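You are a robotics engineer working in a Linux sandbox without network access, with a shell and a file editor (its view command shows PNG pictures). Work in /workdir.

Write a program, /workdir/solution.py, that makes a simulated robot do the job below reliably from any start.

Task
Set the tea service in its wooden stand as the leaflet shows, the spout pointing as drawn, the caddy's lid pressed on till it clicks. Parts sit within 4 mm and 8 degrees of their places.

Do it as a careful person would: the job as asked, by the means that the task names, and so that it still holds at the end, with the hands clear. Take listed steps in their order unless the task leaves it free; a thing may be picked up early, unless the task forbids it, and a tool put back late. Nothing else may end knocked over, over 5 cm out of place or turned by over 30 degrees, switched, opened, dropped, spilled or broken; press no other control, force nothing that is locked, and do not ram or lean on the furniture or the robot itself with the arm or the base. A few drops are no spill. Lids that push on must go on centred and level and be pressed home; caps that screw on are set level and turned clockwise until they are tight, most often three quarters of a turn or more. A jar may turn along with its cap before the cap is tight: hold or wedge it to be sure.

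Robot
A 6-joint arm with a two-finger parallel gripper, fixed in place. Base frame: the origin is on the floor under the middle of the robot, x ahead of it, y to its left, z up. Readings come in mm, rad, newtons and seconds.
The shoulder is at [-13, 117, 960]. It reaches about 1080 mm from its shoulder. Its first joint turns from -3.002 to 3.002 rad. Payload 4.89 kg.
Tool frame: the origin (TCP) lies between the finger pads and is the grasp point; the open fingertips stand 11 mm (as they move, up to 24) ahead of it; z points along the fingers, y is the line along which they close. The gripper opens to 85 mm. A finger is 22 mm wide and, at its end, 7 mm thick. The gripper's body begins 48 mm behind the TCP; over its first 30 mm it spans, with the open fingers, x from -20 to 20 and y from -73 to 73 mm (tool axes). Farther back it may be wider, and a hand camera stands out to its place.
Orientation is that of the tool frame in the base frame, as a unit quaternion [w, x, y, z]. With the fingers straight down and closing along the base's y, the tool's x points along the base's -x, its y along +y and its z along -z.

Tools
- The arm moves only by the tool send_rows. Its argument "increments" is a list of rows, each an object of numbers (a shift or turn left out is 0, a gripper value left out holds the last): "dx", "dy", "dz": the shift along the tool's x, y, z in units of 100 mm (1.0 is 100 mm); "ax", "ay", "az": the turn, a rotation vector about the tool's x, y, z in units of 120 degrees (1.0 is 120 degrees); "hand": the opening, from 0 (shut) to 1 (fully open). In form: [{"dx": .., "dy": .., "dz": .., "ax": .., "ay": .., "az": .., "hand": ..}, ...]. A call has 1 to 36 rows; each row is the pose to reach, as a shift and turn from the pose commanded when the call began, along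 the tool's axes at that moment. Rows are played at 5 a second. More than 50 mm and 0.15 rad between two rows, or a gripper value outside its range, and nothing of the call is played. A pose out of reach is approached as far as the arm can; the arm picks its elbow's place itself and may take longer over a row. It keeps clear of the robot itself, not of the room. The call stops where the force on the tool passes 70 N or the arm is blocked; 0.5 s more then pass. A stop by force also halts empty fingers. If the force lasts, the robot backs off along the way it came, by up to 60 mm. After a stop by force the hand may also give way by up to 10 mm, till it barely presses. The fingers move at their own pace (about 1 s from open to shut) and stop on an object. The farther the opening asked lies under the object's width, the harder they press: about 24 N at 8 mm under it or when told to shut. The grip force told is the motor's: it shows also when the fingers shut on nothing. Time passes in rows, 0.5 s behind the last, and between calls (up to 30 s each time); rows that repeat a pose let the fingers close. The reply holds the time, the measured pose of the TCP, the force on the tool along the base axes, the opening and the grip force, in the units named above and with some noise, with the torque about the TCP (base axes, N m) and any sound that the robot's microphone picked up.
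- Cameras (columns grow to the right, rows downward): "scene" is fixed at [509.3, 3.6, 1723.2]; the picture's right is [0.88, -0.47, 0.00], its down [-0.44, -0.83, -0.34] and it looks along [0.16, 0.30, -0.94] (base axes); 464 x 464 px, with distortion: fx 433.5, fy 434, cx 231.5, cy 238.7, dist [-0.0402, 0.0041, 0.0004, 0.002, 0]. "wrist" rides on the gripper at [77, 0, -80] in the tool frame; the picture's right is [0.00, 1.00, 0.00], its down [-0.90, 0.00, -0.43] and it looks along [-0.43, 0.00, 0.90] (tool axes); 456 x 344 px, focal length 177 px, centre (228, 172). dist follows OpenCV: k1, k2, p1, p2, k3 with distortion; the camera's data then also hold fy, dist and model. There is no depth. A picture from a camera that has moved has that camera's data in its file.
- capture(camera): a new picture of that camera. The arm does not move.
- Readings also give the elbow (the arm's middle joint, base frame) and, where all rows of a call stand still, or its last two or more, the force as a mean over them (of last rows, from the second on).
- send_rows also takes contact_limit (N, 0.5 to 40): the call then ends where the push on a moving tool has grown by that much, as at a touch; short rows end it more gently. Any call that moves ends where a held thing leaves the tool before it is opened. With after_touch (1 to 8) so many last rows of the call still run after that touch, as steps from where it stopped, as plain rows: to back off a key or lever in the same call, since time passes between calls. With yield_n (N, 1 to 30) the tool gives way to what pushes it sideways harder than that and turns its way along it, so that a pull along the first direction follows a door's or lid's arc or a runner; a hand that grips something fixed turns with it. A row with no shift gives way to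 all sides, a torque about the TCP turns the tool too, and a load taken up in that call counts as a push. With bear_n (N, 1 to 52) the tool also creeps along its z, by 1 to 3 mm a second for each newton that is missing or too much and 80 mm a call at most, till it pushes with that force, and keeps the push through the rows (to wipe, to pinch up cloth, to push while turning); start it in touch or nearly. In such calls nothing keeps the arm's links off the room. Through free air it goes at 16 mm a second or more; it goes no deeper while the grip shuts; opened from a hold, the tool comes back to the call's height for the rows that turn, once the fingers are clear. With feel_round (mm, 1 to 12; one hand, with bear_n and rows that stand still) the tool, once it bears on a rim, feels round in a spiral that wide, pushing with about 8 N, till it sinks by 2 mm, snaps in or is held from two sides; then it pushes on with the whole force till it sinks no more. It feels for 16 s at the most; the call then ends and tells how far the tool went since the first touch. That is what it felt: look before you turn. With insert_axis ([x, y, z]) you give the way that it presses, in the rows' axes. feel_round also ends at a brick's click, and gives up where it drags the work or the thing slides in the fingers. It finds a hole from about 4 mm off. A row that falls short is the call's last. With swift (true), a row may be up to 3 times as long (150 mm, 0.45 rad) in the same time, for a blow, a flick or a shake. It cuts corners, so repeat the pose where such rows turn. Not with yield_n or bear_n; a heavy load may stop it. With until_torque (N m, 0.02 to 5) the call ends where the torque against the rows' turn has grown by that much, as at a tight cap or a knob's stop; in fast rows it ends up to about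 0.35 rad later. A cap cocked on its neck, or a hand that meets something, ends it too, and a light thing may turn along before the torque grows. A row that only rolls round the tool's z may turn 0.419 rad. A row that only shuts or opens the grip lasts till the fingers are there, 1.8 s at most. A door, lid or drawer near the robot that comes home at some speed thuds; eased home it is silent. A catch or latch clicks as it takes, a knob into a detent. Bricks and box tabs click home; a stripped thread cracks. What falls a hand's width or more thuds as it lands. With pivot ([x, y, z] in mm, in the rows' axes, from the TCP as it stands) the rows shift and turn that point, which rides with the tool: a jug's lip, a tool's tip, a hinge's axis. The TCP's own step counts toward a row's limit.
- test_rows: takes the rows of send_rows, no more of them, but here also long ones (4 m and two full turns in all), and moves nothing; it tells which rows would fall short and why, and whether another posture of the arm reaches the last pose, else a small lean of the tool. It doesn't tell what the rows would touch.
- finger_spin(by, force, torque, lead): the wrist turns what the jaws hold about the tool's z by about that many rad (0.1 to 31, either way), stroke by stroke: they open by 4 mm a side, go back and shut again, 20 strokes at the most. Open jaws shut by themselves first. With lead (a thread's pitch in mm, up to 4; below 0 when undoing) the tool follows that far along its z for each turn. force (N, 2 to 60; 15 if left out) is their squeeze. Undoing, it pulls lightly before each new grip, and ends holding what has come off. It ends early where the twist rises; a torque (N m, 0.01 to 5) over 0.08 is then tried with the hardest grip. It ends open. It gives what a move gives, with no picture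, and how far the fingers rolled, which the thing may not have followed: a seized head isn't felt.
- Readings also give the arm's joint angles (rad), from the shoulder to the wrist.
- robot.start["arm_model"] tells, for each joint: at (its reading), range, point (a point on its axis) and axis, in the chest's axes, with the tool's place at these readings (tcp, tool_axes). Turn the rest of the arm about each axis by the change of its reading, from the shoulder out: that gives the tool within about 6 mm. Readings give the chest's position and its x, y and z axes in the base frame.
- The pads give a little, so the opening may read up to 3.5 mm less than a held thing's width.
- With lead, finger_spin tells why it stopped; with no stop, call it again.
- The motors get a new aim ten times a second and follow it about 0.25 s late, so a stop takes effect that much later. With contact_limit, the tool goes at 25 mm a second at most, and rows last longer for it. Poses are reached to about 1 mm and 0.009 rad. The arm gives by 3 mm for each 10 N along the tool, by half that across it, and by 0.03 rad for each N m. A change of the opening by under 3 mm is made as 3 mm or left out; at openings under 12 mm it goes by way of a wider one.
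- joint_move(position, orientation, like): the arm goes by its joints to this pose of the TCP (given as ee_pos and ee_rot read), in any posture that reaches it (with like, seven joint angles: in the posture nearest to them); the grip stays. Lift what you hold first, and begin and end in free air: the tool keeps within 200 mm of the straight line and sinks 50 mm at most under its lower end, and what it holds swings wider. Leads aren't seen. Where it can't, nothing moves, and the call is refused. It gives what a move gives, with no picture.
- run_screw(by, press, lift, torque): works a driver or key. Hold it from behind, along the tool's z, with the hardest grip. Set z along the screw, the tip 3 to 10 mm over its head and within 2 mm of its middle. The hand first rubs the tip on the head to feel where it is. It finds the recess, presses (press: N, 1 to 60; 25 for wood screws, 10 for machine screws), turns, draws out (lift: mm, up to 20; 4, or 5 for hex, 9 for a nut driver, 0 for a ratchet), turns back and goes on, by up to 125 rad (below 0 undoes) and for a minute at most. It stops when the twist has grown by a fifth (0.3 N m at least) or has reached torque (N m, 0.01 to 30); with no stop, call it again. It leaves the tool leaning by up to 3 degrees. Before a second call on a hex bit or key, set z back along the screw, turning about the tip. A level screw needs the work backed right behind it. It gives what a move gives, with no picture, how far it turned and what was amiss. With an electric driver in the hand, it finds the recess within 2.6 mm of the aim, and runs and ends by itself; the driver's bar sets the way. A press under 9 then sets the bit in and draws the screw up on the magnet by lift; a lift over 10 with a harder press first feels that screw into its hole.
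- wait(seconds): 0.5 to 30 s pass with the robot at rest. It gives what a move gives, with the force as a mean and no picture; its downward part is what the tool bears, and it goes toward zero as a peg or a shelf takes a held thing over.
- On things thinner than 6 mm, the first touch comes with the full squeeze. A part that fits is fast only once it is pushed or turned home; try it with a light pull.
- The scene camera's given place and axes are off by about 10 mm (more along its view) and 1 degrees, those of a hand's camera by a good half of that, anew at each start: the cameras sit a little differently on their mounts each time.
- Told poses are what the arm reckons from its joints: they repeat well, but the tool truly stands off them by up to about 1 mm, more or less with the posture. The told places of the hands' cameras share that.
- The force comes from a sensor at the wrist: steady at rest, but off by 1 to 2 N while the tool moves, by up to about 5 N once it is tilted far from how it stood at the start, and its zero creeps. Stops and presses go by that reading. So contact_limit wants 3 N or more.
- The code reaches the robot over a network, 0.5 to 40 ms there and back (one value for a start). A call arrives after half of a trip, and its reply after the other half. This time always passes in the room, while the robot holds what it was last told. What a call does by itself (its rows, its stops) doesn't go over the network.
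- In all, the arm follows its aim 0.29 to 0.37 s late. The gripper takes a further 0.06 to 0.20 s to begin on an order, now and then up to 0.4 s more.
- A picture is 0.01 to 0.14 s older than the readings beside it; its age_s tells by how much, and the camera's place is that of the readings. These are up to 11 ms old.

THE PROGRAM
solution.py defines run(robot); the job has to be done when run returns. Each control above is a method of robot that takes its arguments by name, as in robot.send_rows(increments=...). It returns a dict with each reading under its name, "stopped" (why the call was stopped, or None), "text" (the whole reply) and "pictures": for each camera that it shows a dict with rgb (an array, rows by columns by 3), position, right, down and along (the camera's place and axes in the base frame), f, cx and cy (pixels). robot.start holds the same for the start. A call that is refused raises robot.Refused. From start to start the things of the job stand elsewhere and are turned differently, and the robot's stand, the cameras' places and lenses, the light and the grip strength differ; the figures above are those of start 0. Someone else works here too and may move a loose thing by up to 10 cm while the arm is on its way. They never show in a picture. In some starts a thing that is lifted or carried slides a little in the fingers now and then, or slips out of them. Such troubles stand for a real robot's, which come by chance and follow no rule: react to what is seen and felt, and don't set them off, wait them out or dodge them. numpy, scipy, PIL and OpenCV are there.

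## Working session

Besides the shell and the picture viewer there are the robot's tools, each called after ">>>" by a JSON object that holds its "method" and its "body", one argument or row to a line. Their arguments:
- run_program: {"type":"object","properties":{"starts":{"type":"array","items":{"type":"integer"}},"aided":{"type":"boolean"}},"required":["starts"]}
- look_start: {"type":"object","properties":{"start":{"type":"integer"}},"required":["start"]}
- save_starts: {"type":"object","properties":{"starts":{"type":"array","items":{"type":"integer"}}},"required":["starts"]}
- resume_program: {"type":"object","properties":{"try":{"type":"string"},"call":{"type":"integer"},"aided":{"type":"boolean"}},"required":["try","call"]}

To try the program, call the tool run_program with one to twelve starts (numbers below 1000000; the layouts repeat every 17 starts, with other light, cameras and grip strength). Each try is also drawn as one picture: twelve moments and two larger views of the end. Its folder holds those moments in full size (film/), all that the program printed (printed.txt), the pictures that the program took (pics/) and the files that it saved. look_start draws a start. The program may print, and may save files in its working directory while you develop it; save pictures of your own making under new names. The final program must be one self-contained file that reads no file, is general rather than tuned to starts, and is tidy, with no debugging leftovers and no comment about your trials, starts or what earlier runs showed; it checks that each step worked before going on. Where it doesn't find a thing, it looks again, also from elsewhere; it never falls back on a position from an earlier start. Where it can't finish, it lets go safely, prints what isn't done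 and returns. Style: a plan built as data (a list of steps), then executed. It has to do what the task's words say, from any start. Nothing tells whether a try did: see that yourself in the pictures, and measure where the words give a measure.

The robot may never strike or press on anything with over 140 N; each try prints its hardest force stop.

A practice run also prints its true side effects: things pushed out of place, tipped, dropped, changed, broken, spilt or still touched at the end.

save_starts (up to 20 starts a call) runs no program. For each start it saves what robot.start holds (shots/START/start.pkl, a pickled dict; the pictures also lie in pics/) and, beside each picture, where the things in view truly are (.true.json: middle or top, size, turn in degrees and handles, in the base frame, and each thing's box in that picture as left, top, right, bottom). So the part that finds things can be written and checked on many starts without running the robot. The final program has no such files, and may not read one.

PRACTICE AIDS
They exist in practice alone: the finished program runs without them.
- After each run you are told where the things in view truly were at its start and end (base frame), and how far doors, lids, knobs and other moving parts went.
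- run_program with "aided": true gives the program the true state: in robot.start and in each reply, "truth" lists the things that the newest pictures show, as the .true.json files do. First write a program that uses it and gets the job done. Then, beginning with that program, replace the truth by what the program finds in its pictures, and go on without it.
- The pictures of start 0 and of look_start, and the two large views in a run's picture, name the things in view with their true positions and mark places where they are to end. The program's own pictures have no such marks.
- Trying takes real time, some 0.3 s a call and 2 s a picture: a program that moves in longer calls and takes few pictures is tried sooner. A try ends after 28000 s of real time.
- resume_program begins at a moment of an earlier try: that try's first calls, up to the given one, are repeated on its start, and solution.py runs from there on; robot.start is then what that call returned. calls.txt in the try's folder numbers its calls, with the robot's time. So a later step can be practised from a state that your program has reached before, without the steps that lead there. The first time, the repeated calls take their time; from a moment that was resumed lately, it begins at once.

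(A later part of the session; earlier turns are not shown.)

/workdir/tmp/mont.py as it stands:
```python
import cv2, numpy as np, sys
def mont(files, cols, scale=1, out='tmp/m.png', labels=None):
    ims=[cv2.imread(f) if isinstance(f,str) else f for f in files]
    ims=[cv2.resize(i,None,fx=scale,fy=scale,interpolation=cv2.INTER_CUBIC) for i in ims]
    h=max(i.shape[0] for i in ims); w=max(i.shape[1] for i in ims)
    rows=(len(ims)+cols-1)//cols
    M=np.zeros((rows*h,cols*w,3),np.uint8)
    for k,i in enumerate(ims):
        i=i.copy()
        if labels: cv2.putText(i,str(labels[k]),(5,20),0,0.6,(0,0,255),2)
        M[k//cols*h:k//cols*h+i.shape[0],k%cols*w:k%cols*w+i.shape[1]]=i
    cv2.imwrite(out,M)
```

>>> {"method": "run_program", "body": {
  "starts": [19,20,21,22,24,26,27,12,30,31,15,33],
  "aided": true
}}

```text
start 19: the program ran to its end; ended at 89 s after 61 calls; force stops 0; side effects: none; picture: runs/006_start19/film.png
truly, at the start (base frame, mm): wooden tea stand middle [777.0, 255.0, 760.0], turned -99.0 degrees; clay teapot middle [778.0, 505.0, 771.0], turned -90.0 degrees; tea pitcher middle [717.0, 55.0, 775.0], turned -100.0 degrees; tea caddy middle [809.0, 36.0, 775.0], turned 155.0 degrees; small tea cup middle [676.0, 478.0, 763.0], turned -69.0 degrees; small tea cup middle [508.0, 501.0, 756.0], turned -79.0 degrees; small tea cup middle [558.0, 424.0, 763.0], turned 93.0 degrees; small tea cup middle [636.0, 16.0, 763.0], turned 101.0 degrees; teapot lid middle [600.0, 230.0, 758.0], turned -90.0 degrees; tea strainer middle [570.0, 320.0, 758.0], turned 165.0 degrees; caddy lid middle [553.0, 145.0, 753.0], turned -120.0 degrees; tea things board middle [699.0, 275.0, 739.0], turned -90.0 degrees
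truly, at the end (base frame, mm): wooden tea stand middle [777.0, 255.0, 760.0], turned -99.0 degrees; clay teapot middle [778.0, 505.0, 771.0], turned -90.0 degrees; tea pitcher middle [717.0, 55.0, 775.0], turned -100.0 degrees; tea caddy middle [809.0, 36.0, 775.0], turned 155.0 degrees; small tea cup middle [676.0, 478.0, 763.0], turned -69.0 degrees; small tea cup middle [508.0, 501.0, 756.0], turned -79.0 degrees; small tea cup middle [558.0, 424.0, 763.0], turned 93.0 degrees; small tea cup middle [636.0, 16.0, 763.0], turned 101.0 degrees; teapot lid middle [600.0, 230.0, 758.0], turned -90.0 degrees; tea strainer middle [570.0, 320.0, 758.0], turned 165.0 degrees; caddy lid middle [553.0, 145.0, 753.0], turned -120.0 degrees; tea things board middle [699.0, 275.0, 739.0], turned -90.0 degrees

start 20: the program ran to its end; ended at 88 s after 61 calls; force stops 0; side effects: none; picture: runs/006_start20/film.png
truly, at the start (base frame, mm): wooden tea stand middle [755.0, 280.0, 760.0], turned -90.0 degrees; clay teapot middle [840.0, 588.0, 769.0], turned -122.0 degrees; tea pitcher middle [714.0, 92.0, 775.0], turned -90.0 degrees; tea caddy middle [795.0, 28.0, 775.0], turned 120.0 degrees; small tea cup middle [685.0, 500.0, 763.0], turned -90.0 degrees; small tea cup middle [561.0, 577.0, 763.0], turned -69.0 degrees; small tea cup middle [565.0, 434.0, 763.0], turned 151.0 degrees; small tea cup middle [564.0, 25.0, 763.0], turned 78.0 degrees; teapot lid middle [620.0, 201.0, 758.0], turned -29.0 degrees; tea strainer middle [600.0, 295.0, 758.0], turned 177.0 degrees; caddy lid middle [538.0, 107.0, 751.0], turned -83.0 degrees; tea things board middle [700.0, 280.0, 739.0], turned -90.0 degrees
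truly, at the end (base frame, mm): wooden tea stand middle [755.0, 280.0, 760.0], turned -90.0 degrees; clay teapot middle [840.0, 588.0, 769.0], turned -122.0 degrees; tea pitcher middle [714.0, 92.0, 775.0], turned -90.0 degrees; tea caddy middle [795.0, 28.0, 775.0], turned 120.0 degrees; small tea cup middle [685.0, 500.0, 763.0], turned -90.0 degrees; small tea cup middle [561.0, 577.0, 763.0], turned -69.0 degrees; small tea cup middle [565.0, 434.0, 763.0], turned 151.0 degrees; small tea cup middle [564.0, 25.0, 763.0], turned 78.0 degrees; teapot lid middle [620.0, 201.0, 758.0], turned -29.0 degrees; tea strainer middle [600.0, 295.0, 758.0], turned 177.0 degrees; caddy lid middle [538.0, 107.0, 751.0], turned -83.0 degrees; tea things board middle [700.0, 280.0, 739.0], turned -90.0 degrees

start 21: the program ran to its end; ended at 89 s after 61 calls; force stops 0; side effects: none; picture: runs/006_start21/film.png
truly, at the start (base frame, mm): wooden tea stand middle [662.0, 338.0, 760.0], turned -92.0 degrees; clay teapot middle [753.0, 643.0, 769.0], turned -33.0 degrees; tea pitcher middle [571.0, 88.0, 775.0], turned -51.0 degrees; tea caddy middle [688.0, 89.0, 775.0], turned 149.0 degrees; small tea cup middle [566.0, 546.0, 763.0], turned -97.0 degrees; small tea cup middle [494.0, 566.0, 763.0], turned 177.0 degrees; small tea cup middle [487.0, 498.0, 763.0], turned -5.0 degrees; small tea cup middle [479.0, 134.0, 763.0], turned -124.0 degrees; teapot lid middle [492.0, 303.0, 758.0], turned 27.0 degrees; tea strainer middle [509.0, 392.0, 758.0], turned -92.0 degrees; caddy lid middle [496.0, 211.0, 753.0], turned -125.0 degrees
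truly, at the end (base frame, mm): wooden tea stand middle [662.0, 338.0, 760.0], turned -92.0 degrees; clay teapot middle [753.0, 643.0, 769.0], turned -33.0 degrees; tea pitcher middle [571.0, 88.0, 775.0], turned -51.0 degrees; tea caddy middle [688.0, 89.0, 775.0], turned 149.0 degrees; small tea cup middle [566.0, 546.0, 763.0], turned -97.0 degrees; small tea cup middle [494.0, 566.0, 763.0], turned 177.0 degrees; small tea cup middle [487.0, 498.0, 763.0], turned -5.0 degrees; small tea cup middle [479.0, 134.0, 763.0], turned -124.0 degrees; teapot lid middle [492.0, 303.0, 758.0], turned 27.0 degrees; tea strainer middle [509.0, 392.0, 758.0], turned -92.0 degrees; caddy lid middle [496.0, 211.0, 753.0], turned -125.0 degrees; tea things board middle [607.0, 340.0, 739.0], turned -92.0 degrees

start 22: the program ran to its end; ended at 89 s after 61 calls; force stops 0; side effects: none; picture: runs/006_start22/film.png
truly, at the start (base frame, mm): wooden tea stand middle [818.0, 70.0, 760.0], turned -88.0 degrees; clay teapot middle [858.0, 320.0, 771.0], turned -167.0 degrees; tea pitcher middle [602.0, -188.0, 772.0], turned 173.0 degrees; tea caddy middle [868.0, -162.0, 775.0], turned 39.0 degrees; small tea cup middle [564.0, 228.0, 756.0], turned -84.0 degrees; small tea cup middle [616.0, 333.0, 763.0], turned -124.0 degrees; small tea cup middle [742.0, 316.0, 763.0], turned -163.0 degrees; small tea cup middle [753.0, -127.0, 763.0], turned 23.0 degrees; teapot lid middle [665.0, 20.0, 758.0], turned -88.0 degrees; tea strainer middle [683.0, 102.0, 758.0], turned -70.0 degrees; caddy lid middle [635.0, -53.0, 753.0], turned 89.0 degrees
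truly, at the end (base frame, mm): wooden tea stand middle [818.0, 70.0, 760.0], turned -88.0 degrees; clay teapot middle [858.0, 320.0, 771.0], turned -167.0 degrees; tea pitcher middle [602.0, -188.0, 772.0], turned 173.0 degrees; tea caddy middle [868.0, -162.0, 775.0], turned 39.0 degrees; small tea cup middle [564.0, 228.0, 756.0], turned -84.0 degrees; small tea cup middle [616.0, 333.0, 763.0], turned -124.0 degrees; small tea cup middle [742.0, 316.0, 763.0], turned -163.0 degrees; small tea cup middle [753.0, -127.0, 763.0], turned 23.0 degrees; teapot lid middle [665.0, 20.0, 758.0], turned -88.0 degrees; tea strainer middle [683.0, 102.0, 758.0], turned -70.0 degrees; caddy lid middle [635.0, -53.0, 753.0], turned 89.0 degrees; tea things board middle [763.0, 68.0, 739.0], turned -88.0 degrees

start 24: the program ran to its end; ended at 85 s after 61 calls; force stops 0; side effects: none; picture: runs/006_start24/film.png
truly, at the start (base frame, mm): wooden tea stand middle [776.0, 287.0, 760.0], turned -89.0 degrees; clay teapot middle [841.0, 521.0, 771.0], turned -109.0 degrees; tea pitcher middle [590.0, -9.0, 775.0], turned -108.0 degrees; tea caddy middle [816.0, 51.0, 775.0], turned -156.0 degrees; small tea cup middle [677.0, 523.0, 763.0], turned -162.0 degrees; small tea cup middle [545.0, 538.0, 759.0], turned 38.0 degrees; small tea cup middle [577.0, 447.0, 763.0], turned 90.0 degrees; small tea cup middle [581.0, 75.0, 763.0], turned 71.0 degrees; teapot lid middle [555.0, 247.0, 755.0], turned 83.0 degrees; tea strainer middle [628.0, 357.0, 758.0], turned -80.0 degrees; caddy lid middle [717.0, 22.0, 753.0], turned -89.0 degrees; tea things board middle [721.0, 286.0, 739.0], turned -89.0 degrees
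truly, at the end (base frame, mm): wooden tea stand middle [776.0, 287.0, 760.0], turned -89.0 degrees; clay teapot middle [841.0, 521.0, 771.0], turned -109.0 degrees; tea pitcher middle [590.0, -9.0, 775.0], turned -108.0 degrees; tea caddy middle [816.0, 51.0, 775.0], turned -156.0 degrees; small tea cup middle [677.0, 523.0, 763.0], turned -162.0 degrees; small tea cup middle [545.0, 538.0, 759.0], turned 38.0 degrees; small tea cup middle [577.0, 447.0, 763.0], turned 90.0 degrees; small tea cup middle [581.0, 75.0, 763.0], turned 71.0 degrees; teapot lid middle [555.0, 247.0, 755.0], turned 83.0 degrees; tea strainer middle [628.0, 357.0, 758.0], turned -80.0 degrees; caddy lid middle [717.0, 22.0, 753.0], turned -89.0 degrees; tea things board middle [721.0, 286.0, 739.0], turned -89.0 degrees

start 26: the program ran to its end; ended at 88 s after 61 calls; force stops 0; side effects: none; picture: runs/006_start26/film.png
truly, at the start (base frame, mm): wooden tea stand middle [799.0, 212.0, 760.0], turned 87.0 degrees; clay teapot middle [780.0, 459.0, 771.0], turned -90.0 degrees; tea pitcher middle [621.0, 64.0, 775.0], turned -168.0 degrees; tea caddy middle [779.0, -14.0, 775.0], turned 88.0 degrees; small tea cup middle [854.0, 525.0, 763.0], turned -171.0 degrees; small tea cup middle [509.0, 471.0, 756.0], turned -92.0 degrees; small tea cup middle [618.0, 348.0, 763.0], turned -90.0 degrees; small tea cup middle [629.0, -34.0, 763.0], turned -50.0 degrees; teapot lid middle [551.0, 156.0, 758.0], turned 122.0 degrees; tea strainer middle [600.0, 280.0, 758.0], turned -90.0 degrees; caddy lid middle [666.0, 157.0, 753.0], turned 83.0 degrees
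truly, at the end (base frame, mm): wooden tea stand middle [799.0, 212.0, 760.0], turned 87.0 degrees; clay teapot middle [780.0, 459.0, 771.0], turned -90.0 degrees; tea pitcher middle [621.0, 64.0, 775.0], turned -168.0 degrees; tea caddy middle [779.0, -14.0, 775.0], turned 88.0 degrees; small tea cup middle [854.0, 525.0, 763.0], turned -171.0 degrees; small tea cup middle [509.0, 471.0, 756.0], turned -92.0 degrees; small tea cup middle [618.0, 348.0, 763.0], turned -90.0 degrees; small tea cup middle [629.0, -34.0, 763.0], turned -50.0 degrees; teapot lid middle [551.0, 156.0, 758.0], turned 122.0 degrees; tea strainer middle [600.0, 280.0, 758.0], turned -90.0 degrees; caddy lid middle [666.0, 157.0, 753.0], turned 83.0 degrees; tea things board middle [700.0, 230.0, 739.0], turned -90.0 degrees

start 27: the program ran to its end; ended at 87 s after 61 calls; force stops 0; side effects: none; picture: runs/006_start27/film.png
truly, at the start (base frame, mm): wooden tea stand middle [755.0, 330.0, 760.0], turned -90.0 degrees; clay teapot middle [840.0, 560.0, 771.0], turned 121.0 degrees; tea pitcher middle [872.0, 108.0, 771.0], turned 107.0 degrees; tea caddy middle [781.0, 139.0, 775.0], turned -62.0 degrees; small tea cup middle [655.0, 560.0, 763.0], turned 15.0 degrees; small tea cup middle [575.0, 590.0, 763.0], turned 148.0 degrees; small tea cup middle [584.0, 515.0, 763.0], turned -89.0 degrees; small tea cup middle [534.0, 24.0, 759.0], turned 18.0 degrees; teapot lid middle [600.0, 285.0, 758.0], turned -90.0 degrees; tea strainer middle [575.0, 388.0, 758.0], turned 143.0 degrees; caddy lid middle [683.0, 113.0, 753.0], turned -142.0 degrees
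truly, at the end (base frame, mm): wooden tea stand middle [755.0, 330.0, 760.0], turned -90.0 degrees; clay teapot middle [840.0, 560.0, 771.0], turned 121.0 degrees; tea pitcher middle [872.0, 108.0, 771.0], turned 107.0 degrees; tea caddy middle [756.0, 82.0, 775.0], turned -62.0 degrees; small tea cup middle [655.0, 560.0, 763.0], turned 15.0 degrees; small tea cup middle [575.0, 590.0, 763.0], turned 148.0 degrees; small tea cup middle [584.0, 515.0, 763.0], turned -89.0 degrees; small tea cup middle [534.0, 24.0, 759.0], turned 18.0 degrees; teapot lid middle [600.0, 285.0, 758.0], turned -90.0 degrees; tea strainer middle [575.0, 388.0, 758.0], turned 143.0 degrees; caddy lid middle [683.0, 113.0, 753.0], turned -142.0 degrees; tea things board middle [700.0, 330.0, 739.0], turned -90.0 degrees

start 12: the program ran to its end; ended at 92 s after 61 calls; force stops 0; side effects: none; picture: runs/006_start12/film.png
truly, at the start (base frame, mm): wooden tea stand middle [755.0, 330.0, 760.0], turned -90.0 degrees; clay teapot middle [843.0, 610.0, 771.0], turned -118.0 degrees; tea pitcher middle [699.0, 74.0, 775.0], turned -110.0 degrees; tea caddy middle [845.0, 94.0, 775.0], turned 40.0 degrees; small tea cup middle [741.0, 541.0, 763.0], turned 106.0 degrees; small tea cup middle [509.0, 609.0, 756.0], turned 100.0 degrees; small tea cup middle [571.0, 513.0, 763.0], turned 58.0 degrees; small tea cup middle [556.0, 72.0, 763.0], turned -91.0 degrees; teapot lid middle [600.0, 285.0, 758.0], turned -90.0 degrees; tea strainer middle [590.0, 367.0, 758.0], turned -9.0 degrees; caddy lid middle [565.0, 207.0, 753.0], turned 28.0 degrees; tea things board middle [700.0, 330.0, 739.0], turned -90.0 degrees
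truly, at the end (base frame, mm): wooden tea stand middle [755.0, 330.0, 760.0], turned -90.0 degrees; clay teapot middle [843.0, 610.0, 771.0], turned -118.0 degrees; tea pitcher middle [699.0, 74.0, 775.0], turned -110.0 degrees; tea caddy middle [845.0, 94.0, 775.0], turned 40.0 degrees; small tea cup middle [741.0, 541.0, 763.0], turned 106.0 degrees; small tea cup middle [509.0, 609.0, 756.0], turned 100.0 degrees; small tea cup middle [571.0, 513.0, 763.0], turned 58.0 degrees; small tea cup middle [556.0, 72.0, 763.0], turned -91.0 degrees; teapot lid middle [600.0, 285.0, 758.0], turned -90.0 degrees; tea strainer middle [590.0, 367.0, 758.0], turned -9.0 degrees; caddy lid middle [565.0, 207.0, 753.0], turned 28.0 degrees; tea things board middle [700.0, 330.0, 739.0], turned -90.0 degrees

start 30: the program ran to its end; ended at 88 s after 61 calls; force stops 0; side effects: none; picture: runs/006_start30/film.png
truly, at the start (base frame, mm): wooden tea stand middle [825.0, 210.0, 760.0], turned 99.0 degrees; clay teapot middle [908.0, 478.0, 771.0], turned 164.0 degrees; tea pitcher middle [626.0, 32.0, 775.0], turned 174.0 degrees; tea caddy middle [886.0, 9.0, 775.0], turned -57.0 degrees; small tea cup middle [788.0, 402.0, 763.0], turned 92.0 degrees; small tea cup middle [615.0, 485.0, 763.0], turned -15.0 degrees; small tea cup middle [671.0, 375.0, 763.0], turned 88.0 degrees; small tea cup middle [589.0, -39.0, 759.0], turned -165.0 degrees; teapot lid middle [662.0, 187.0, 758.0], turned -122.0 degrees; tea strainer middle [582.0, 316.0, 755.0], turned -165.0 degrees; caddy lid middle [619.0, 105.0, 753.0], turned 62.0 degrees
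truly, at the end (base frame, mm): wooden tea stand middle [825.0, 210.0, 760.0], turned 99.0 degrees; clay teapot middle [908.0, 478.0, 771.0], turned 164.0 degrees; tea pitcher middle [658.0, -24.0, 775.0], turned 173.0 degrees; tea caddy middle [886.0, 9.0, 775.0], turned -57.0 degrees; small tea cup middle [788.0, 402.0, 763.0], turned 92.0 degrees; small tea cup middle [615.0, 485.0, 763.0], turned -15.0 degrees; small tea cup middle [671.0, 375.0, 763.0], turned 88.0 degrees; small tea cup middle [589.0, -39.0, 759.0], turned -165.0 degrees; teapot lid middle [662.0, 187.0, 758.0], turned -122.0 degrees; tea strainer middle [582.0, 316.0, 755.0], turned -165.0 degrees; caddy lid middle [619.0, 105.0, 753.0], turned 62.0 degrees; tea things board middle [762.0, 200.0, 739.0], turned -91.0 degrees

start 31: the program ran to its end; ended at 86 s after 61 calls; force stops 0; side effects: none; picture: runs/006_start31/film.png
truly, at the start (base frame, mm): wooden tea stand middle [705.0, 330.0, 760.0], turned -90.0 degrees; clay teapot middle [796.0, 642.0, 768.0], turned -36.0 degrees; tea pitcher middle [481.0, 135.0, 772.0], turned 50.0 degrees; tea caddy middle [733.0, 74.0, 775.0], turned -89.0 degrees; small tea cup middle [458.0, 594.0, 756.0], turned 111.0 degrees; small tea cup middle [574.0, 568.0, 763.0], turned -173.0 degrees; small tea cup middle [521.0, 488.0, 763.0], turned -160.0 degrees; small tea cup middle [584.0, 82.0, 763.0], turned 46.0 degrees; teapot lid middle [483.0, 272.0, 755.0], turned -70.0 degrees; tea strainer middle [570.0, 380.0, 758.0], turned 108.0 degrees; caddy lid middle [575.0, 163.0, 753.0], turned 26.0 degrees
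truly, at the end (base frame, mm): wooden tea stand middle [705.0, 330.0, 760.0], turned -90.0 degrees; clay teapot middle [796.0, 642.0, 768.0], turned -36.0 degrees; tea pitcher middle [481.0, 135.0, 772.0], turned 50.0 degrees; tea caddy middle [733.0, 74.0, 775.0], turned -89.0 degrees; small tea cup middle [458.0, 594.0, 756.0], turned 111.0 degrees; small tea cup middle [574.0, 568.0, 763.0], turned -173.0 degrees; small tea cup middle [521.0, 488.0, 763.0], turned -160.0 degrees; small tea cup middle [584.0, 82.0, 763.0], turned 46.0 degrees; teapot lid middle [483.0, 272.0, 755.0], turned -70.0 degrees; tea strainer middle [570.0, 380.0, 758.0], turned 108.0 degrees; caddy lid middle [575.0, 163.0, 753.0], turned 26.0 degrees; tea things board middle [650.0, 330.0, 739.0], turned -90.0 degrees

start 15: the program ran to its end; ended at 87 s after 61 calls; force stops 0; side effects: none; picture: runs/006_start15/film.png
truly, at the start (base frame, mm): wooden tea stand middle [810.0, 337.0, 760.0], turned -91.0 degrees; clay teapot middle [858.0, 582.0, 771.0], turned 102.0 degrees; tea pitcher middle [775.0, 143.0, 775.0], turned 86.0 degrees; tea caddy middle [895.0, 136.0, 775.0], turned -36.0 degrees; small tea cup middle [744.0, 584.0, 763.0], turned 110.0 degrees; small tea cup middle [664.0, 552.0, 763.0], turned -158.0 degrees; small tea cup middle [588.0, 460.0, 759.0], turned -59.0 degrees; small tea cup middle [609.0, 88.0, 763.0], turned -146.0 degrees; teapot lid middle [658.0, 271.0, 758.0], turned -71.0 degrees; tea strainer middle [614.0, 631.0, 758.0], turned 171.0 degrees; caddy lid middle [653.0, 199.0, 753.0], turned -91.0 degrees
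truly, at the end (base frame, mm): wooden tea stand middle [810.0, 337.0, 760.0], turned -91.0 degrees; clay teapot middle [858.0, 582.0, 771.0], turned 102.0 degrees; tea pitcher middle [775.0, 143.0, 775.0], turned 86.0 degrees; tea caddy middle [895.0, 136.0, 775.0], turned -36.0 degrees; small tea cup middle [744.0, 584.0, 763.0], turned 110.0 degrees; small tea cup middle [664.0, 552.0, 763.0], turned -158.0 degrees; small tea cup middle [588.0, 460.0, 759.0], turned -59.0 degrees; small tea cup middle [609.0, 88.0, 763.0], turned -146.0 degrees; teapot lid middle [658.0, 271.0, 758.0], turned -71.0 degrees; tea strainer middle [614.0, 631.0, 758.0], turned 171.0 degrees; caddy lid middle [653.0, 199.0, 753.0], turned -91.0 degrees; tea things board middle [755.0, 338.0, 739.0], turned -91.0 degrees

start 33: the program ran to its end; ended at 87 s after 61 calls; force stops 0; side effects: none; picture: runs/006_start33/film.png
truly, at the start (base frame, mm): wooden tea stand middle [805.0, 330.0, 760.0], turned -90.0 degrees; clay teapot middle [830.0, 559.0, 771.0], turned -90.0 degrees; tea pitcher middle [828.0, 73.0, 775.0], turned -35.0 degrees; tea caddy middle [681.0, 138.0, 775.0], turned 117.0 degrees; small tea cup middle [681.0, 544.0, 763.0], turned -69.0 degrees; small tea cup middle [560.0, 573.0, 756.0], turned 87.0 degrees; small tea cup middle [598.0, 469.0, 763.0], turned -137.0 degrees; small tea cup middle [560.0, 110.0, 756.0], turned -85.0 degrees; teapot lid middle [663.0, 289.0, 758.0], turned -59.0 degrees; tea strainer middle [597.0, 380.0, 758.0], turned 52.0 degrees; caddy lid middle [598.0, 199.0, 753.0], turned -59.0 degrees
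truly, at the end (base frame, mm): wooden tea stand middle [805.0, 330.0, 760.0], turned -90.0 degrees; clay teapot middle [830.0, 559.0, 771.0], turned -90.0 degrees; tea pitcher middle [828.0, 73.0, 775.0], turned -35.0 degrees; tea caddy middle [681.0, 138.0, 775.0], turned 117.0 degrees; small tea cup middle [681.0, 544.0, 763.0], turned -69.0 degrees; small tea cup middle [560.0, 573.0, 756.0], turned 87.0 degrees; small tea cup middle [598.0, 469.0, 763.0], turned -137.0 degrees; small tea cup middle [560.0, 110.0, 756.0], turned -85.0 degrees; teapot lid middle [663.0, 289.0, 758.0], turned -59.0 degrees; tea strainer middle [597.0, 380.0, 758.0], turned 52.0 degrees; caddy lid middle [598.0, 199.0, 753.0], turned -59.0 degrees; tea things board middle [750.0, 330.0, 739.0], turned -90.0 degrees
```

```bash
cd /workdir
python3 -c "
import pickle,numpy as np
np.set_printoptions(precision=1,suppress=True,linewidth=150)
for s in (19,20,21,22,33):
    e=pickle.load(open(f'runs/006_start{s}/log.pkl','rb'))['err']
    print(s,e.mean(0),e.std(0),np.abs(e).max(0))
print(e[:12])
"
```

```text
19 [-0.3  0.1 -0.2  1.5  0.6  0.3] [0.3 0.3 0.3 2.6 2.2 2.6] [0.8 0.6 0.8 5.9 6.4 6.3]
20 [-0.4 -0.  -0.1  0.1  0.7 -0.5] [0.3 0.3 0.3 2.3 2.4 2.2] [1.  0.6 0.6 5.8 5.3 5. ]
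21 [-0.1  0.4 -0.2  1.1 -0.4  1.3] [0.3 0.3 0.2 2.4 2.3 1.9] [0.7 1.2 0.7 6.5 5.5 4.9]
22 [ 0.3 -0.3  0.  -0.4 -0.6 -0.6] [0.3 0.3 0.3 2.5 2.3 2.4] [0.9 1.1 1.  4.3 5.8 4.7]
33 [-0.1  0.3  0.1  2.2 -0.3 -0.2] [0.3 0.3 0.3 2.2 2.4 1.6] [0.7 0.8 0.8 6.4 5.3 3.9]
[[ 0.4 -0.1 -0.2  0.   4.   2. ]
 [ 0.1  0.1 -0.3  6.3  0.4  1.6]
 [-0.7 -0.2 -0.5  3.3 -0.6  1.8]
 [-0.3  0.7 -0.1  0.6  1.9 -0.8]
 [-0.   0.4 -0.2  3.4 -0.2 -0.3]
 [-0.4  0.  -0.5  2.8  0.7 -3.5]
 [-0.6  0.2 -0.1  6.4 -2.2 -3.9]
 [-0.4  0.  -0.4  2.7 -1.5 -0.5]
 [-0.6  0.5  0.3  0.9  4.6  2.9]
 [-0.2  0.2  0.2  0.   0.   0.3]
 [-0.6  0.7  0.3  2.   0.8  2.7]
 [-0.2  0.8  0.4  1.5 -0.8 -0.5]]
```

```bash
mkdir -p /workdir/src; cd /workdir; cat > src/a_geometry.py <<'E'
"""Sets the tea service in its wooden stand, in the order of the leaflet.

The hand camera is calibrated on the stand.  Every part is then found by fitting its
shape to several pictures, gripped, measured again in the hand, lowered into its place
by feel and checked there.  Lengths are in mm, poses are 4 x 4 matrices in the base frame.
"""
from collections import namedtuple

import cv2
import numpy as np
from scipy import ndimage
from scipy.spatial.transform import Rotation

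UP = np.array([0.0, 0.0, 1.0])


# ------------------------------------------------------------------ poses

def unit(v):
    v = np.asarray(v, float)
    return v / np.maximum(np.linalg.norm(v, axis=-1, keepdims=True), 1e-12)


def turn(vector):
    """The rotation matrix of a rotation vector."""
    return cv2.Rodrigues(np.asarray(vector, float))[0]


def turn_vector(matrix):
    return Rotation.from_matrix(matrix).as_rotvec()


def about_z(degrees):
    return turn(UP * np.radians(degrees))


def heading(degrees):
    return about_z(degrees)[:, 0]


def bearing(v):
    return float(np.degrees(np.arctan2(v[1], v[0])))


def wrap(degrees):
    return (degrees + 180.0) % 360.0 - 180.0


def tipped(degrees, toward):
    """The rotation that tips the vertical toward a bearing."""
    return turn(heading(toward + 90) * np.radians(degrees))


def angle_between(a, b):
    return float(np.degrees(np.arccos(np.clip(np.dot(a, b), -1, 1))))


def pose(place=(0, 0, 0), axes=None):
    result = np.eye(4)
    result[:3, 3] = place
    if axes is not None:
        result[:3, :3] = axes
    return result


def inverse(p):
    return pose(-p[:3, :3].T @ p[:3, 3], p[:3, :3].T)


def carry(p, points):
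    """Points given in the frame p, in the frame that p is given in."""
    return np.asarray(points, float) @ p[:3, :3].T + p[:3, 3]


def shifted(p, by):
    return pose(p[:3, 3] + by, p[:3, :3])


def tilt_of(p):
    return angle_between(p[:3, 2], UP)


def levelled(p):
    """The pose p stood upright by the shortest turn."""
    return pose(p[:3, 3], tipped(-tilt_of(p), bearing(p[:3, 2])) @ p[:3, :3])


def circle(count):
    a = (np.arange(count) + 0.5) * 2 * np.pi / count
    return np.stack([np.cos(a), np.sin(a), np.zeros(count)], 1)


E
cat > src/b_shapes.py <<'E'
# ------------------------------------------------------------------ shapes

(NOTHING, GLAZE, WHITE, CLAY, HOLLOW, LACQUER, TEA, GOLD, STEEL,
 WALNUT, FELT, BOARD, TABLE, GREY) = range(14)

Edges = namedtuple("Edges", "points across before beyond")


class Solid:
    """A turned part.  Its profile runs from the foot's middle up the outside and down
    the inside, as (radius, height, material of the next face); tubes are lines of
    (x, height, radius) for a spout or a handle."""

    def __init__(self, profile, tubes=()):
        rows = np.array(profile, float)
        self.r, self.z = rows[:, 0], rows[:, 1]
        self.radius, self.height = self.r.max(), self.z.max()
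        self.middle = UP * self.height / 2
        dr, dz = np.diff(self.r), np.diff(self.z)
        self.normals = unit(np.stack([dz, -dr], 1))
        self.rise = np.where(dz == 0, 0.01, dz)
        self.slope = dr / self.rise
        beads, runs = [np.zeros((0, 3))], [np.zeros((0, 3))]
        for tube in map(np.array, tubes):
            for a, b in zip(tube[:-1], tube[1:]):
                beads.append(np.linspace(a, b, int(np.linalg.norm(b - a) / 2.5) + 2)[1:])
                runs.append(np.tile(unit([b[0] - a[0], 0, b[1] - a[1]]), (len(beads[-1]), 1)))
        beads, self.bead_runs = np.vstack(beads), np.vstack(runs)
        self.beads = np.stack([beads[:, 0], 0 * beads[:, 0], beads[:, 1]], 1)
        self.bead_radii = beads[:, 2]
        self.materials = np.concatenate([rows[:-1, 2], [rows[1, 2]] * len(beads), [NOTHING]]).astype(int)
        self.span = max(np.hypot(self.r, self.z - self.height / 2).max(),
                        (np.linalg.norm(self.beads - self.middle, axis=1) + self.bead_radii).max(initial=0))
        hull = cv2.convexHull(np.float32(np.vstack([rows[:, :2], rows[:, :2] * [-1, 1]])))[:, 0].astype(float)
        side = np.roll(hull, -1, 0) - hull
        self.hull_normals = unit(np.stack([side[:, 1], -side[:, 0]], 1))
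        self.hull_offsets = (self.hull_normals * hull).sum(1)
        rings = [circle(20) * r + UP * z for r, z in hull if r > 0]
        self.skin = np.vstack(rings + [self.beads + d * self.bead_radii[:, None] for d in (UP, -UP)])

    def cast(self, eye, rays):
        """How far unit rays from the eye go, and the material that they meet."""
        at_eye = self.r[:-1] + self.slope * (eye[2] - self.z[:-1])
        grow = rays[:, 2:] * self.slope
        a = (rays[:, :2] ** 2).sum(1, keepdims=True) - grow ** 2
        b = (rays[:, :2] @ eye[:2])[:, None] - grow * at_eye
        with np.errstate(all="ignore"):
            root = np.sqrt(b * b - a * (eye[:2] @ eye[:2] - at_eye ** 2))
            both = np.stack([(-b - root) / a, (-b + root) / a])
            share = (eye[2] + both * rays[:, 2:] - self.z[:-1]) / self.rise
            depth = np.where((share >= 0) & (share <= 1) & (both > 0), both, np.inf).min(0)
            if len(self.beads):
                offset = self.beads - eye
                along = rays @ offset.T
                half = np.sqrt(along ** 2 - (offset ** 2).sum(1) + self.bead_radii ** 2)
                depth = np.hstack([depth, np.where(half > 0, along - half, np.inf)])
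        nearest = depth.min(1)
        return nearest, self.materials[np.where(np.isfinite(nearest), depth.argmin(1), -1)]

    def lines(self, eye, spacing):
        """Points of rings and outlines, with their directions and outward normals."""
        for i in np.flatnonzero(self.r[1:-1] > 0) + 1:
            ring = circle(int(np.clip(2 * np.pi * self.r[i] / spacing, 8, 64)))
            n = unit(self.normals[i - 1] + self.normals[i])
            yield ring * self.r[i] + UP * self.z[i], ring[:, [1, 0, 2]] * [-1, 1, 0], ring * n[0] + UP * n[1]
        away, toward = np.hypot(eye[0], eye[1]), np.arctan2(eye[1], eye[0])
        for i, (nr, nz) in enumerate(self.normals):
            cosine = (nr * self.r[i] + nz * (self.z[i] - eye[2])) / (max(nr, 1e-9) * away + 1e-9)
            count = int(round(np.hypot(self.r[i + 1] - self.r[i], self.rise[i]) / spacing))
            if abs(cosine) < 1 and count:
                share = (np.arange(count)[:, None] + 0.5) / count
                for a in (toward - np.arccos(cosine), toward + np.arccos(cosine)):
                    out = np.array([np.cos(a), np.sin(a), 0])
                    run = out * (self.r[i + 1] - self.r[i]) + UP * self.rise[i]
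                    yield (out * self.r[i] + UP * self.z[i] + share * run,
                           np.tile(run, (count, 1)), np.tile(out * nr + UP * nz, (count, 1)))
        if len(self.beads):
            out = unit(np.cross(self.bead_runs, self.beads - eye))
            for side in (out, -out):
                yield self.beads + side * self.bead_radii[:, None], self.bead_runs, side

    def distance(self, points):
        """About how far points are from the part, taken as filled."""
        flat = np.stack([np.hypot(points[..., 0], points[..., 1]), points[..., 2]], -1)
        result = (flat @ self.hull_normals.T - self.hull_offsets).max(-1)
        for bead, radius in zip(self.beads[::2], self.bead_radii[::2]):
            result = np.minimum(result, np.linalg.norm(points - bead, axis=-1) - radius)
        return result


class Slab:
    """A flat block with round pockets (x, y, radius); its origin is the middle of its top."""

    def __init__(self, size, material, pockets=(), depth=0.0):
        self.size, self.material, self.depth = np.array(size, float), material, depth
        self.pockets = np.array(pockets, float).reshape(-1, 3)
        self.middle = -UP * self.size[2] / 2
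        self.span = np.linalg.norm(self.size) / 2

    def cast(self, eye, rays):
        with np.errstate(all="ignore"):
            walls = np.stack([(self.middle + s * self.size / 2 - eye) / rays for s in (-1, 1)])
            enter, leave = walls.min(0).max(1), walls.max(0).min(1)
            hit = (enter < leave) & (enter > 0)
            depth, material = np.where(hit, enter, np.inf), np.where(hit, self.material, NOTHING)
            to_top, to_floor = -eye[2] / rays[:, 2], (-self.depth - eye[2]) / rays[:, 2]
            level = (rays[:, :2] ** 2).sum(1)
            for x, y, radius in self.pockets:
                offset = np.array([x, y]) - eye[:2]
                along = rays[:, :2] @ offset / level
                half = np.sqrt(along ** 2 - (offset @ offset - radius ** 2) / level)
                inside = hit & (np.abs(to_top - along) < half)
                depth = np.where(inside, np.minimum(to_floor, along + half), depth)
                material = np.where(inside, np.where(to_floor < along + half, FELT, HOLLOW), material)
        return depth, material

    def lines(self, eye, spacing):
        corners = np.array([[1, 1, 0], [-1, 1, 0], [-1, -1, 0], [1, -1, 0]]) * self.size / 2
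        for a, b in zip(corners, np.roll(corners, -1, 0)):
            points = np.linspace(a, b, int(np.linalg.norm(b - a) / spacing / 2) + 3)[1:-1]
            run, out = np.tile(b - a, (len(points), 1)), np.tile(unit(a + b), (len(points), 1))
            yield points, run, unit(out + UP)
            if len(self.pockets):
                yield points - UP * self.size[2], run, out
        for x, y, radius in self.pockets:
            ring = circle(int(np.clip(2 * np.pi * radius / spacing, 8, 40)))
            for drop in (0, self.depth):
                yield ring * radius + [x, y, -drop], ring[:, [1, 0, 2]] * [-1, 1, 0], unit(UP - ring)

    def distance(self, points):
        result = (np.abs(points - self.middle) - self.size / 2).max(-1)
        return result


def visible_edges(shape, eye, pixel):
    """The edges of a shape that show from the eye, a pixel being so many mm wide there."""
    points, runs, normals = map(np.vstack, zip(*shape.lines(eye, 2.5 * pixel)))
    sight = points + 0.2 * normals - eye
    seen = shape.cast(eye, unit(sight))[0] > np.linalg.norm(sight, axis=1) - 0.05
    points, runs = points[seen], runs[seen]
    across = unit(np.cross(runs, points - eye))
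    offsets = np.array([-0.25, 0.25, -1.2, 1.2])[:, None, None] * pixel
    depth, material = shape.cast(eye, unit(points + offsets * across - eye).reshape(-1, 3))
    depth, material = np.minimum(depth, 1e4).reshape(4, -1), material.reshape(4, -1)
    keep = (material[0] != material[1]) | (np.abs(depth[0] - depth[1]) > 8)
    flip = depth[0] > depth[1]
    across[flip] *= -1
    before = np.where(flip, material[3], material[2])
    beyond = np.where(flip, material[2], material[3])
    return Edges(points[keep], across[keep], before[keep], beyond[keep])


POCKETS = {"teapot": (-65, 35, 36.5), "pitcher": (37, 38, 27.5), "caddy": (104, 38, 24),
           "cup 1": (-102, -47, 22.5), "cup 2": (-34, -47, 22.5),
           "cup 3": (34, -47, 22.5), "cup 4": (102, -47, 22.5)}
STAND = Slab((280, 170, 32), WALNUT, list(POCKETS.values()), depth=14)
TRAY = Slab((600, 310, 9), BOARD)

SHAPES = {
    "teapot": Solid([(0, 0, CLAY), (31, 0, CLAY), (34, 4, CLAY), (35, 32, CLAY), (33, 40, CLAY), (26, 52, CLAY),
                     (22.5, 52, HOLLOW), (31, 32, HOLLOW), (30, 4, HOLLOW), (0, 4, HOLLOW)],
                    [[(-35, 32, 6), (-48, 37, 5.5), (-58, 50, 4)],
                     [(32, 46, 3), (45, 47, 3), (55, 42, 3), (55, 33, 3), (48, 28, 3), (35, 27, 3)]]),
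    "teapot lid": Solid([(0, 0, CLAY), (21, 0, CLAY), (21, 7, CLAY), (27, 7, CLAY), (27, 10, CLAY), (5, 16, CLAY),
                         (5, 19, CLAY), (8, 20, CLAY), (8, 29, CLAY), (0, 29, CLAY)]),
    "pitcher": Solid([(0, 0, GLAZE), (23, 0, GLAZE), (25.5, 4, GLAZE), (27.5, 62, GLAZE), (25, 62, WHITE),
                      (23, 4, WHITE), (0, 4, WHITE)]),
    "strainer": Solid([(0, 0, STEEL), (15, 0, STEEL), (21, 19, STEEL), (29, 19, STEEL), (29, 29, STEEL),
                       (26, 29, STEEL), (19, 19, STEEL), (13, 2, STEEL), (0, 2, STEEL)]),
    "caddy": Solid([(0, 0, LACQUER), (23, 0, LACQUER), (23, 62, LACQUER), (20, 62, LACQUER), (20, 48, TEA),
                    (0, 48, TEA)]),
    "caddy lid": Solid([(0, 0, GOLD), (20, 0, GOLD), (20, 6, GOLD), (23.5, 6, GOLD), (23.5, 18, GOLD),
                        (0, 18, GOLD)]),
    "cup": Solid([(0, 0, GLAZE), (19, 0, GLAZE), (21, 4, GLAZE), (23, 38, GLAZE), (20.5, 38, WHITE),
                  (18, 4, WHITE), (0, 4, WHITE)]),
}


def fingertip(gap):
    """How far the fingertips stand ahead of the TCP at an opening."""
    return 57.15 * np.sqrt(1 - ((gap / 2 - 5.3) / 57.15) ** 2) - 32.4


def hand_boxes(gap):
    """The hand as boxes (low corner, high corner) in the tool frame: first the fingers'
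    pads, backs and links, then the palm, the camera, its counterpart and the wrist."""
    inner, tip = gap / 2, fingertip(gap)
    boxes = []
    for low, high in [((-11, inner, tip - 37.5), (11, inner + 7, tip)),
                      ((-8, inner + 7, tip - 45), (8, inner + 13.5, tip - 6)),
                      ((-19, inner - 2, tip - 60), (19, inner + 31, tip - 43)),
                      ((-19, 10, -90), (19, min(inner + 45, 73), tip - 60))]:
        boxes += [(low, high), ((low[0], -high[1], low[2]), (high[0], -low[1], high[2]))]
    return np.array(boxes + [((-20, -40, -98), (20, 40, -48)), ((58, -15, -112), (98, 15, -79)),
                             ((-54, -17, -118), (-30, 17, -79)), ((-38, -38, -240), (38, 38, -98))], float)


def box_points(low, high, spacing):
    """Points on the faces of a box."""
    grid = np.stack(np.meshgrid(*[np.linspace(a, b, int((b - a) / spacing) + 2) for a, b in zip(low, high)]), -1)
    points = grid.reshape(-1, 3)
    return points[(np.isclose(points, low) | np.isclose(points, high)).any(1)]


E
cat > tmp/dev.py <<'E'
import sys,pickle,glob,json,time
sys.path.insert(0,'/workdir/tmp')
from mont import mont
for f in sorted(glob.glob('/workdir/src/[a-y]_*.py')): exec(compile(open(f).read(),f,'exec'))
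np.set_printoptions(precision=2,suppress=True,linewidth=170)
KIND={'clay teapot':'teapot','tea pitcher':'pitcher','tea caddy':'caddy','small tea cup':'cup','teapot lid':'teapot lid','tea strainer':'strainer','caddy lid':'caddy lid'}
def draw(view,bodies,scale=4,box=None,gam=.7):
    im=(255*(view.rgb[...,::-1]/255)**gam).astype(np.uint8).copy()
    im=cv2.resize(im,None,fx=scale,fy=scale,interpolation=cv2.INTER_CUBIC)
    for sh,p in bodies:
        eye=carry(inverse(p),view.pose[:3,3]); px=np.linalg.norm(eye-sh.middle)/view.focal
        e=visible_edges(sh,eye,px)
        for u in view.project(carry(p,e.points)):
            if np.abs(u).max()<2000: cv2.circle(im,tuple(np.round(((u+.5)*scale-.5)).astype(int)),1,(255,255,0),-1)
    if box is not None:
        c=view.project(carry(bodies[0][1],bodies[0][0].middle)[None])[0]
        im=cv2.getRectSubPix(im,(int(box*scale),int(box*scale)),tuple(map(float,(c+.5)*scale)))
    return im
E
cat > src/c_vision.py <<'E'
# ------------------------------------------------------------------ pictures

CAMERA_IN_TOOL = pose((77, 0, -80), np.array([[0, 1, 0], [-0.9029, 0, -0.43], [-0.43, 0, 0.9029]]).T)


class Mount:
    """What has been learnt about the hand camera: its offset from the told pose."""

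    def __init__(self):
        self.error = np.zeros(6)

    @property
    def offset(self):
        return pose(self.error[:3], turn(self.error[3:]))


class View:
    """A picture of the hand camera, prepared for fitting shapes to it."""

    def __init__(self, picture, mount, tool, gap):
        self.rgb, self.mount, self.tool, self.gap = picture["rgb"], mount, tool, gap
        axes = np.array([picture["right"], picture["down"], picture["along"]], float).T
        self.told = pose(picture["position"], Rotation.from_matrix(axes).as_matrix())
        self.focal = float(picture["f"])
        self.centre = np.array([picture["cx"], picture["cy"]]) - 0.5
        smooth = cv2.GaussianBlur(self.rgb.astype(np.float32), (0, 0), 0.7)
        grey = smooth.mean(2)
        self.signal = np.dstack([grey, 1.2 * (smooth[..., 0] - smooth[..., 1]), 0.8 * (smooth[..., 2] - smooth[..., 1])])
        self.level = cv2.GaussianBlur(grey, (0, 0), 2.0) + 20
        self.free = self.unhidden()

    @property
    def pose(self):
        return self.told @ self.mount.offset

    def project(self, points):
        local = carry(inverse(self.pose), points)
        return local[..., :2] / np.maximum(local[..., 2:], 1.0) * self.focal + self.centre

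    def unhidden(self):
        """The part of the picture that the hand doesn't cover."""
        free = np.zeros(self.rgb.shape[:2], np.uint8)
        free[2:-2, 2:-2] = 1
        margin = 1.5 if self.mount.error.any() else 7.0
        for low, high in hand_boxes(self.gap)[:9]:
            corners = box_points(np.maximum(low, -80) - margin, high + margin, 1e3)
            outline = cv2.convexHull(np.int32(self.project(carry(self.tool, corners)).round()))
            cv2.fillConvexPoly(free, outline, 0)
        return free.astype(np.float32)


def sample(image, pixels):
    """The picture's values at rows of pixels (any number of rows, by any number of columns)."""
    return cv2.remap(image, np.float32(pixels), None, cv2.INTER_LINEAR)


Body = namedtuple("Body", "shape pose")


def hidden(eye, points, others):
    """Which points lie behind other bodies."""
    result = np.zeros(len(points), bool)
    far = np.linalg.norm(points - eye, axis=1)
    rays = (points - eye) / far[:, None]
    for shape, place in others:
        offset = carry(place, shape.middle) - eye
        near = np.flatnonzero(offset @ offset - (rays @ offset) ** 2 < shape.span ** 2)
        if len(near):
            depth = shape.cast(carry(inverse(place), eye), rays[near] @ place[:3, :3])[0]
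            result[near[depth < far[near] - 2]] = True
    return result


class Outline:
    """The edges of a body in one view."""

    def __init__(self, view, body, others=()):
        eye = view.pose[:3, 3]
        local = carry(inverse(body.pose), eye)
        edges = visible_edges(body.shape, local, np.linalg.norm(local - body.shape.middle) / view.focal)
        points = carry(body.pose, edges.points)
        keep = (points - eye) @ view.pose[:3, 2] > 20
        if keep.any():
            keep &= (sample(view.free, view.project(points)[None])[0] > 0.99) & ~hidden(eye, points, others)
        self.view, self.edges = view, Edges(*(column[keep] for column in edges))
        self.count = int(keep.sum())

    def place(self, body_pose):
        """The edge points in the room and in the picture, and the edges' normals there."""
        points = carry(body_pose, self.edges.points)
        axes = self.view.pose[:3, :3]
        normals = unit((self.edges.across @ body_pose[:3, :3].T @ axes)[:, :2])
        return points, self.view.project(points), normals

    def evidence(self, pixels, normals, steps):
        """How much the picture looks like each edge, at steps along its normal (0 to 1)."""
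        view = self.view
        line = pixels[:, None] + steps[None, :, None] * normals[:, None]
        along = (normals[:, ::-1] * [-1, 1])[:, None]
        change = sum(sample(view.signal, line + 0.6 * normals[:, None] + k * along)
                     - sample(view.signal, line - 0.6 * normals[:, None] + k * along) for k in (-1, 0, 1)) / 3
        strength = np.linalg.norm(change, axis=2) / sample(view.level, line) * (sample(view.free, line) > 0.99)
        return strength

    def matches(self, body_pose, width):
        """For each edge: how far the picture's edge lies from it, in pixels, and a weight."""
        points, pixels, normals = self.place(body_pose)
        steps = np.arange(-2.5 * width - 1, 2.5 * width + 1.01, 0.5)
        strength = self.evidence(pixels, normals, steps)
        left, mid, right = strength[:, :-2], strength[:, 1:-1], strength[:, 2:]
        peaks = (mid > left) & (mid >= right)
        where = steps[1:-1] + 0.25 * (right - left) / np.maximum(2 * mid - left - right, 1e-6) * peaks
        weight = peaks * mid ** 2 / (mid ** 2 + 0.08 ** 2) * np.exp(-0.5 * (where / width) ** 2)
        total = weight.sum(1)
        return points, normals, (weight * where).sum(1) / (total + 1e-6), total / (total + 0.15)


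def fit(body, views, others=(), widths=(3, 2, 1.4, 1, 0.7), stiffness=(0,) * 6, anchor=None, mount=None):
    """Moves a body till its edges lie on those of the views.  stiffness (shift, then turn)
    ties it to the anchor pose; with a mount, the camera's offset is fitted too."""
    shape, place = body
    anchor = place if anchor is None else anchor
    tie = np.diag(np.concatenate([stiffness, [0.03] * 3, [5e3] * 3]))
    damping = np.diag([0.05] * 3 + [20.0] * 3 + ([0] * 6 if mount else [1e12] * 6))
    for width in widths:
        outlines = [o for o in (Outline(v, Body(shape, place), others) for v in views) if o.count > 5]
        for _ in range(3):
            middle = carry(place, shape.middle)
            drift = np.concatenate([middle - carry(anchor, shape.middle),
                                    turn_vector(place[:3, :3] @ anchor[:3, :3].T),
                                    mount.error if mount else np.zeros(6)])
            normal, pull = tie + damping, -tie @ drift
            for outline in outlines:
                camera = outline.view.pose
                points, normals, offsets, weights = outline.matches(place, width)
                local = carry(inverse(camera), points)
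                slope = np.column_stack([normals, -(normals * local[:, :2]).sum(1) / local[:, 2]])
                slope *= outline.view.focal / local[:, 2:]
                world = slope @ camera[:3, :3].T
                rows = np.hstack([world, np.cross(points - middle, world), -slope, -np.cross(local, slope)])
                normal = normal + rows.T @ (rows * weights[:, None])
                pull = pull + rows.T @ (offsets * weights)
            step = np.linalg.solve(normal, pull)
            axes = turn(step[3:6]) @ place[:3, :3]
            place = pose(middle + step[:3] - axes @ shape.middle, axes)
            if mount:
                mount.error = mount.error + step[6:]
    return Body(shape, place)


E
cat > tmp/t1.py <<'E'
exec(open('/workdir/tmp/dev.py').read())
def toolpose(st): q=st['ee_rot']; return pose(st['ee_pos'],Rotation.from_quat([*q[1:],q[0]]).as_matrix())
def mkview(l,m):
    p=l['pictures']['wrist']
    if 'state' in l: return View(p,m,toolpose(l['state']),l['state']['finger_gap'])
    told=pose(p['position'],np.array([p['right'],p['down'],p['along']]).T)
    return View(p,m,told@inverse(CAMERA_IN_TOOL),85.3)
LEVEL=(0,0,0,1e9,1e9,0)
if __name__=='__main__':
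  for s in (19,20,21,22,24,26,27,12,30,31,15,33):
    D=pickle.load(open(f'runs/006_start{s}/log.pkl','rb')); m=Mount()
    t=[t for t in D['truth'] if 'stand' in t['name']][0]
    P=pose(np.array(t['centre'])+[0,0,16],about_z(t['yaw']))
    V=[mkview(l,m) for l in D['log'] if l['tag'] in('cal','high','survey')]
    t0=time.time()
    b=fit(Body(STAND,P),V,widths=(6,4,3,2,1.4,1,.7,.7),stiffness=LEVEL,mount=m)
    r=[]
    for v in V:
        o=Outline(v,b); _,_,off,w=o.matches(b.pose,.7); r.append(np.sqrt((w*off**2).sum()/w.sum()))
    print(s,m.error[:3],np.degrees(m.error[3:]),b.pose[:3,3]-P[:3,3],round(bearing(b.pose[:3,0])-t['yaw'],2),np.array(r),round(time.time()-t0,1))
  mont([draw(v,[b],2) for v in V[3:7]],2,1,'tmp/m0.png')
E
python3 tmp/t1.py
```

```text
/workdir/src/c_vision.py:102: RuntimeWarning: divide by zero encountered in divide
  strength = np.linalg.norm(change, axis=2) / sample(view.level, line) * (sample(view.free, line) > 0.99)
/workdir/src/c_vision.py:102: RuntimeWarning: invalid value encountered in divide
  strength = np.linalg.norm(change, axis=2) / sample(view.level, line) * (sample(view.free, line) > 0.99)
/workdir/src/c_vision.py:102: RuntimeWarning: invalid value encountered in multiply
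  strength = np.linalg.norm(change, axis=2) / sample(view.level, line) * (sample(view.free, line) > 0.99)
numpy/linalg/_linalg.py:2431: RuntimeWarning: invalid value encountered in det
  r = _umath_linalg.det(a, signature=signature)
Traceback (most recent call last):
  File "/workdir/tmp/t1.py", line 16, in <module>
    b=fit(Body(STAND,P),V,widths=(6,4,3,2,1.4,1,.7,.7),stiffness=LEVEL,mount=m)
  File "/workdir/src/c_vision.py", line 130, in fit
    turn_vector(place[:3, :3] @ anchor[:3, :3].T),
    ~~~~~~~~~~~^^^^^^^^^^^^^^^^^^^^^^^^^^^^^^^^^^
  File "/workdir/src/a_geometry.py", line 30, in turn_vector
    return Rotation.from_matrix(matrix).as_rotvec()
           ~~~~~~~~~~~~~~~~~~~~^^^^^^^^
  File "scipy/spatial/transform/_rotation.pyx", line 1159, in scipy.spatial.transform._rotation.Rotation.from_matrix
numpy.linalg.LinAlgError: SVD did not converge
```

```bash
cd /workdir; sed -i 's/None, cv2.INTER_LINEAR)/None, cv2.INTER_LINEAR, borderMode=cv2.BORDER_REPLICATE)/' src/c_vision.py; export OMP_NUM_THREADS=1 OPENBLAS_NUM_THREADS=1; python3 tmp/t1.py
```

```text
19 [-0.84  1.08 -8.07] [ 0.02  0.44 -0.74] [-2.47  0.78 -0.89] 0.41 [0.45 0.5  0.5  0.52 0.5  0.43 0.57 0.51 0.53 0.54] 0.6
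20 [-3.51 -4.28  3.54] [-0.5  -0.27 -0.11] [-2.85  0.13 -1.22] 0.16 [0.39 0.51 0.5  0.49 0.49 0.45 0.54 0.5  0.56 0.55] 0.7
21 [-1.39  4.6   2.31] [0.15 0.86 0.26] [-1.55 -0.82 -0.5 ] 0.36 [0.4  0.5  0.51 0.54 0.49 0.46 0.56 0.55 0.61 0.53] 0.7
22 [ 2.    1.17 11.56] [-0.13 -0.05 -0.37] [-1.94  1.67 -1.69] 0.38 [0.42 0.54 0.52 0.52 0.51 0.46 0.52 0.53 0.6  0.51] 0.6
24 [3.81 3.82 8.5 ] [-0.1   0.03 -0.02] [-2.71  1.2  -0.73] 0.55 [0.39 0.48 0.52 0.53 0.49 0.47 0.55 0.53 0.63 0.51] 0.7
26 [-3.89 -4.15 -1.33] [ 0.06  0.1  -0.93] [ 2.27 -0.76 -0.54] -0.08 [0.33 0.48 0.59 0.52 0.59 0.45 0.49 0.54 0.51 0.47] 0.7
27 [-8.    4.01  6.04] [-0.   -0.57 -0.77] [-2.14 -0.2  -0.99] 0.06 [0.43 0.51 0.54 0.54 0.51 0.47 0.54 0.51 0.56 0.53] 0.7
12 [ 2.27 -0.84 12.42] [ 0.19 -0.07  0.48] [-2.92  0.46 -1.52] 0.16 [0.42 0.49 0.53 0.5  0.5  0.49 0.53 0.5  0.59 0.47] 0.6
30 [-0.38  8.84 11.06] [-0.28 -0.1   0.46] [ 1.41 -0.74 -0.74] 0.29 [0.34 0.47 0.53 0.59 0.52 0.49 0.5  0.56 0.56 0.51] 0.6
31 [8.74 0.6  3.33] [-0.27 -0.29  0.92] [-2.34  0.72 -1.03] 0.14 [0.4  0.48 0.54 0.52 0.46 0.43 0.51 0.54 0.6  0.49] 0.7
15 [-2.87 -4.06 -3.96] [ 0.19 -0.25 -0.49] [-1.57 -0.24 -1.02] 0.22 [0.44 0.55 0.53 0.52 0.52 0.44 0.56 0.54 0.56 0.49] 0.6
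33 [ 4.37 -2.71 -5.46] [ 0.76 -0.43 -0.07] [-3.73  1.3  -2.1 ] 0.22 [0.41 0.52 0.52 0.52 0.51 0.45 0.54 0.54 0.55 0.5 ] 0.7
```

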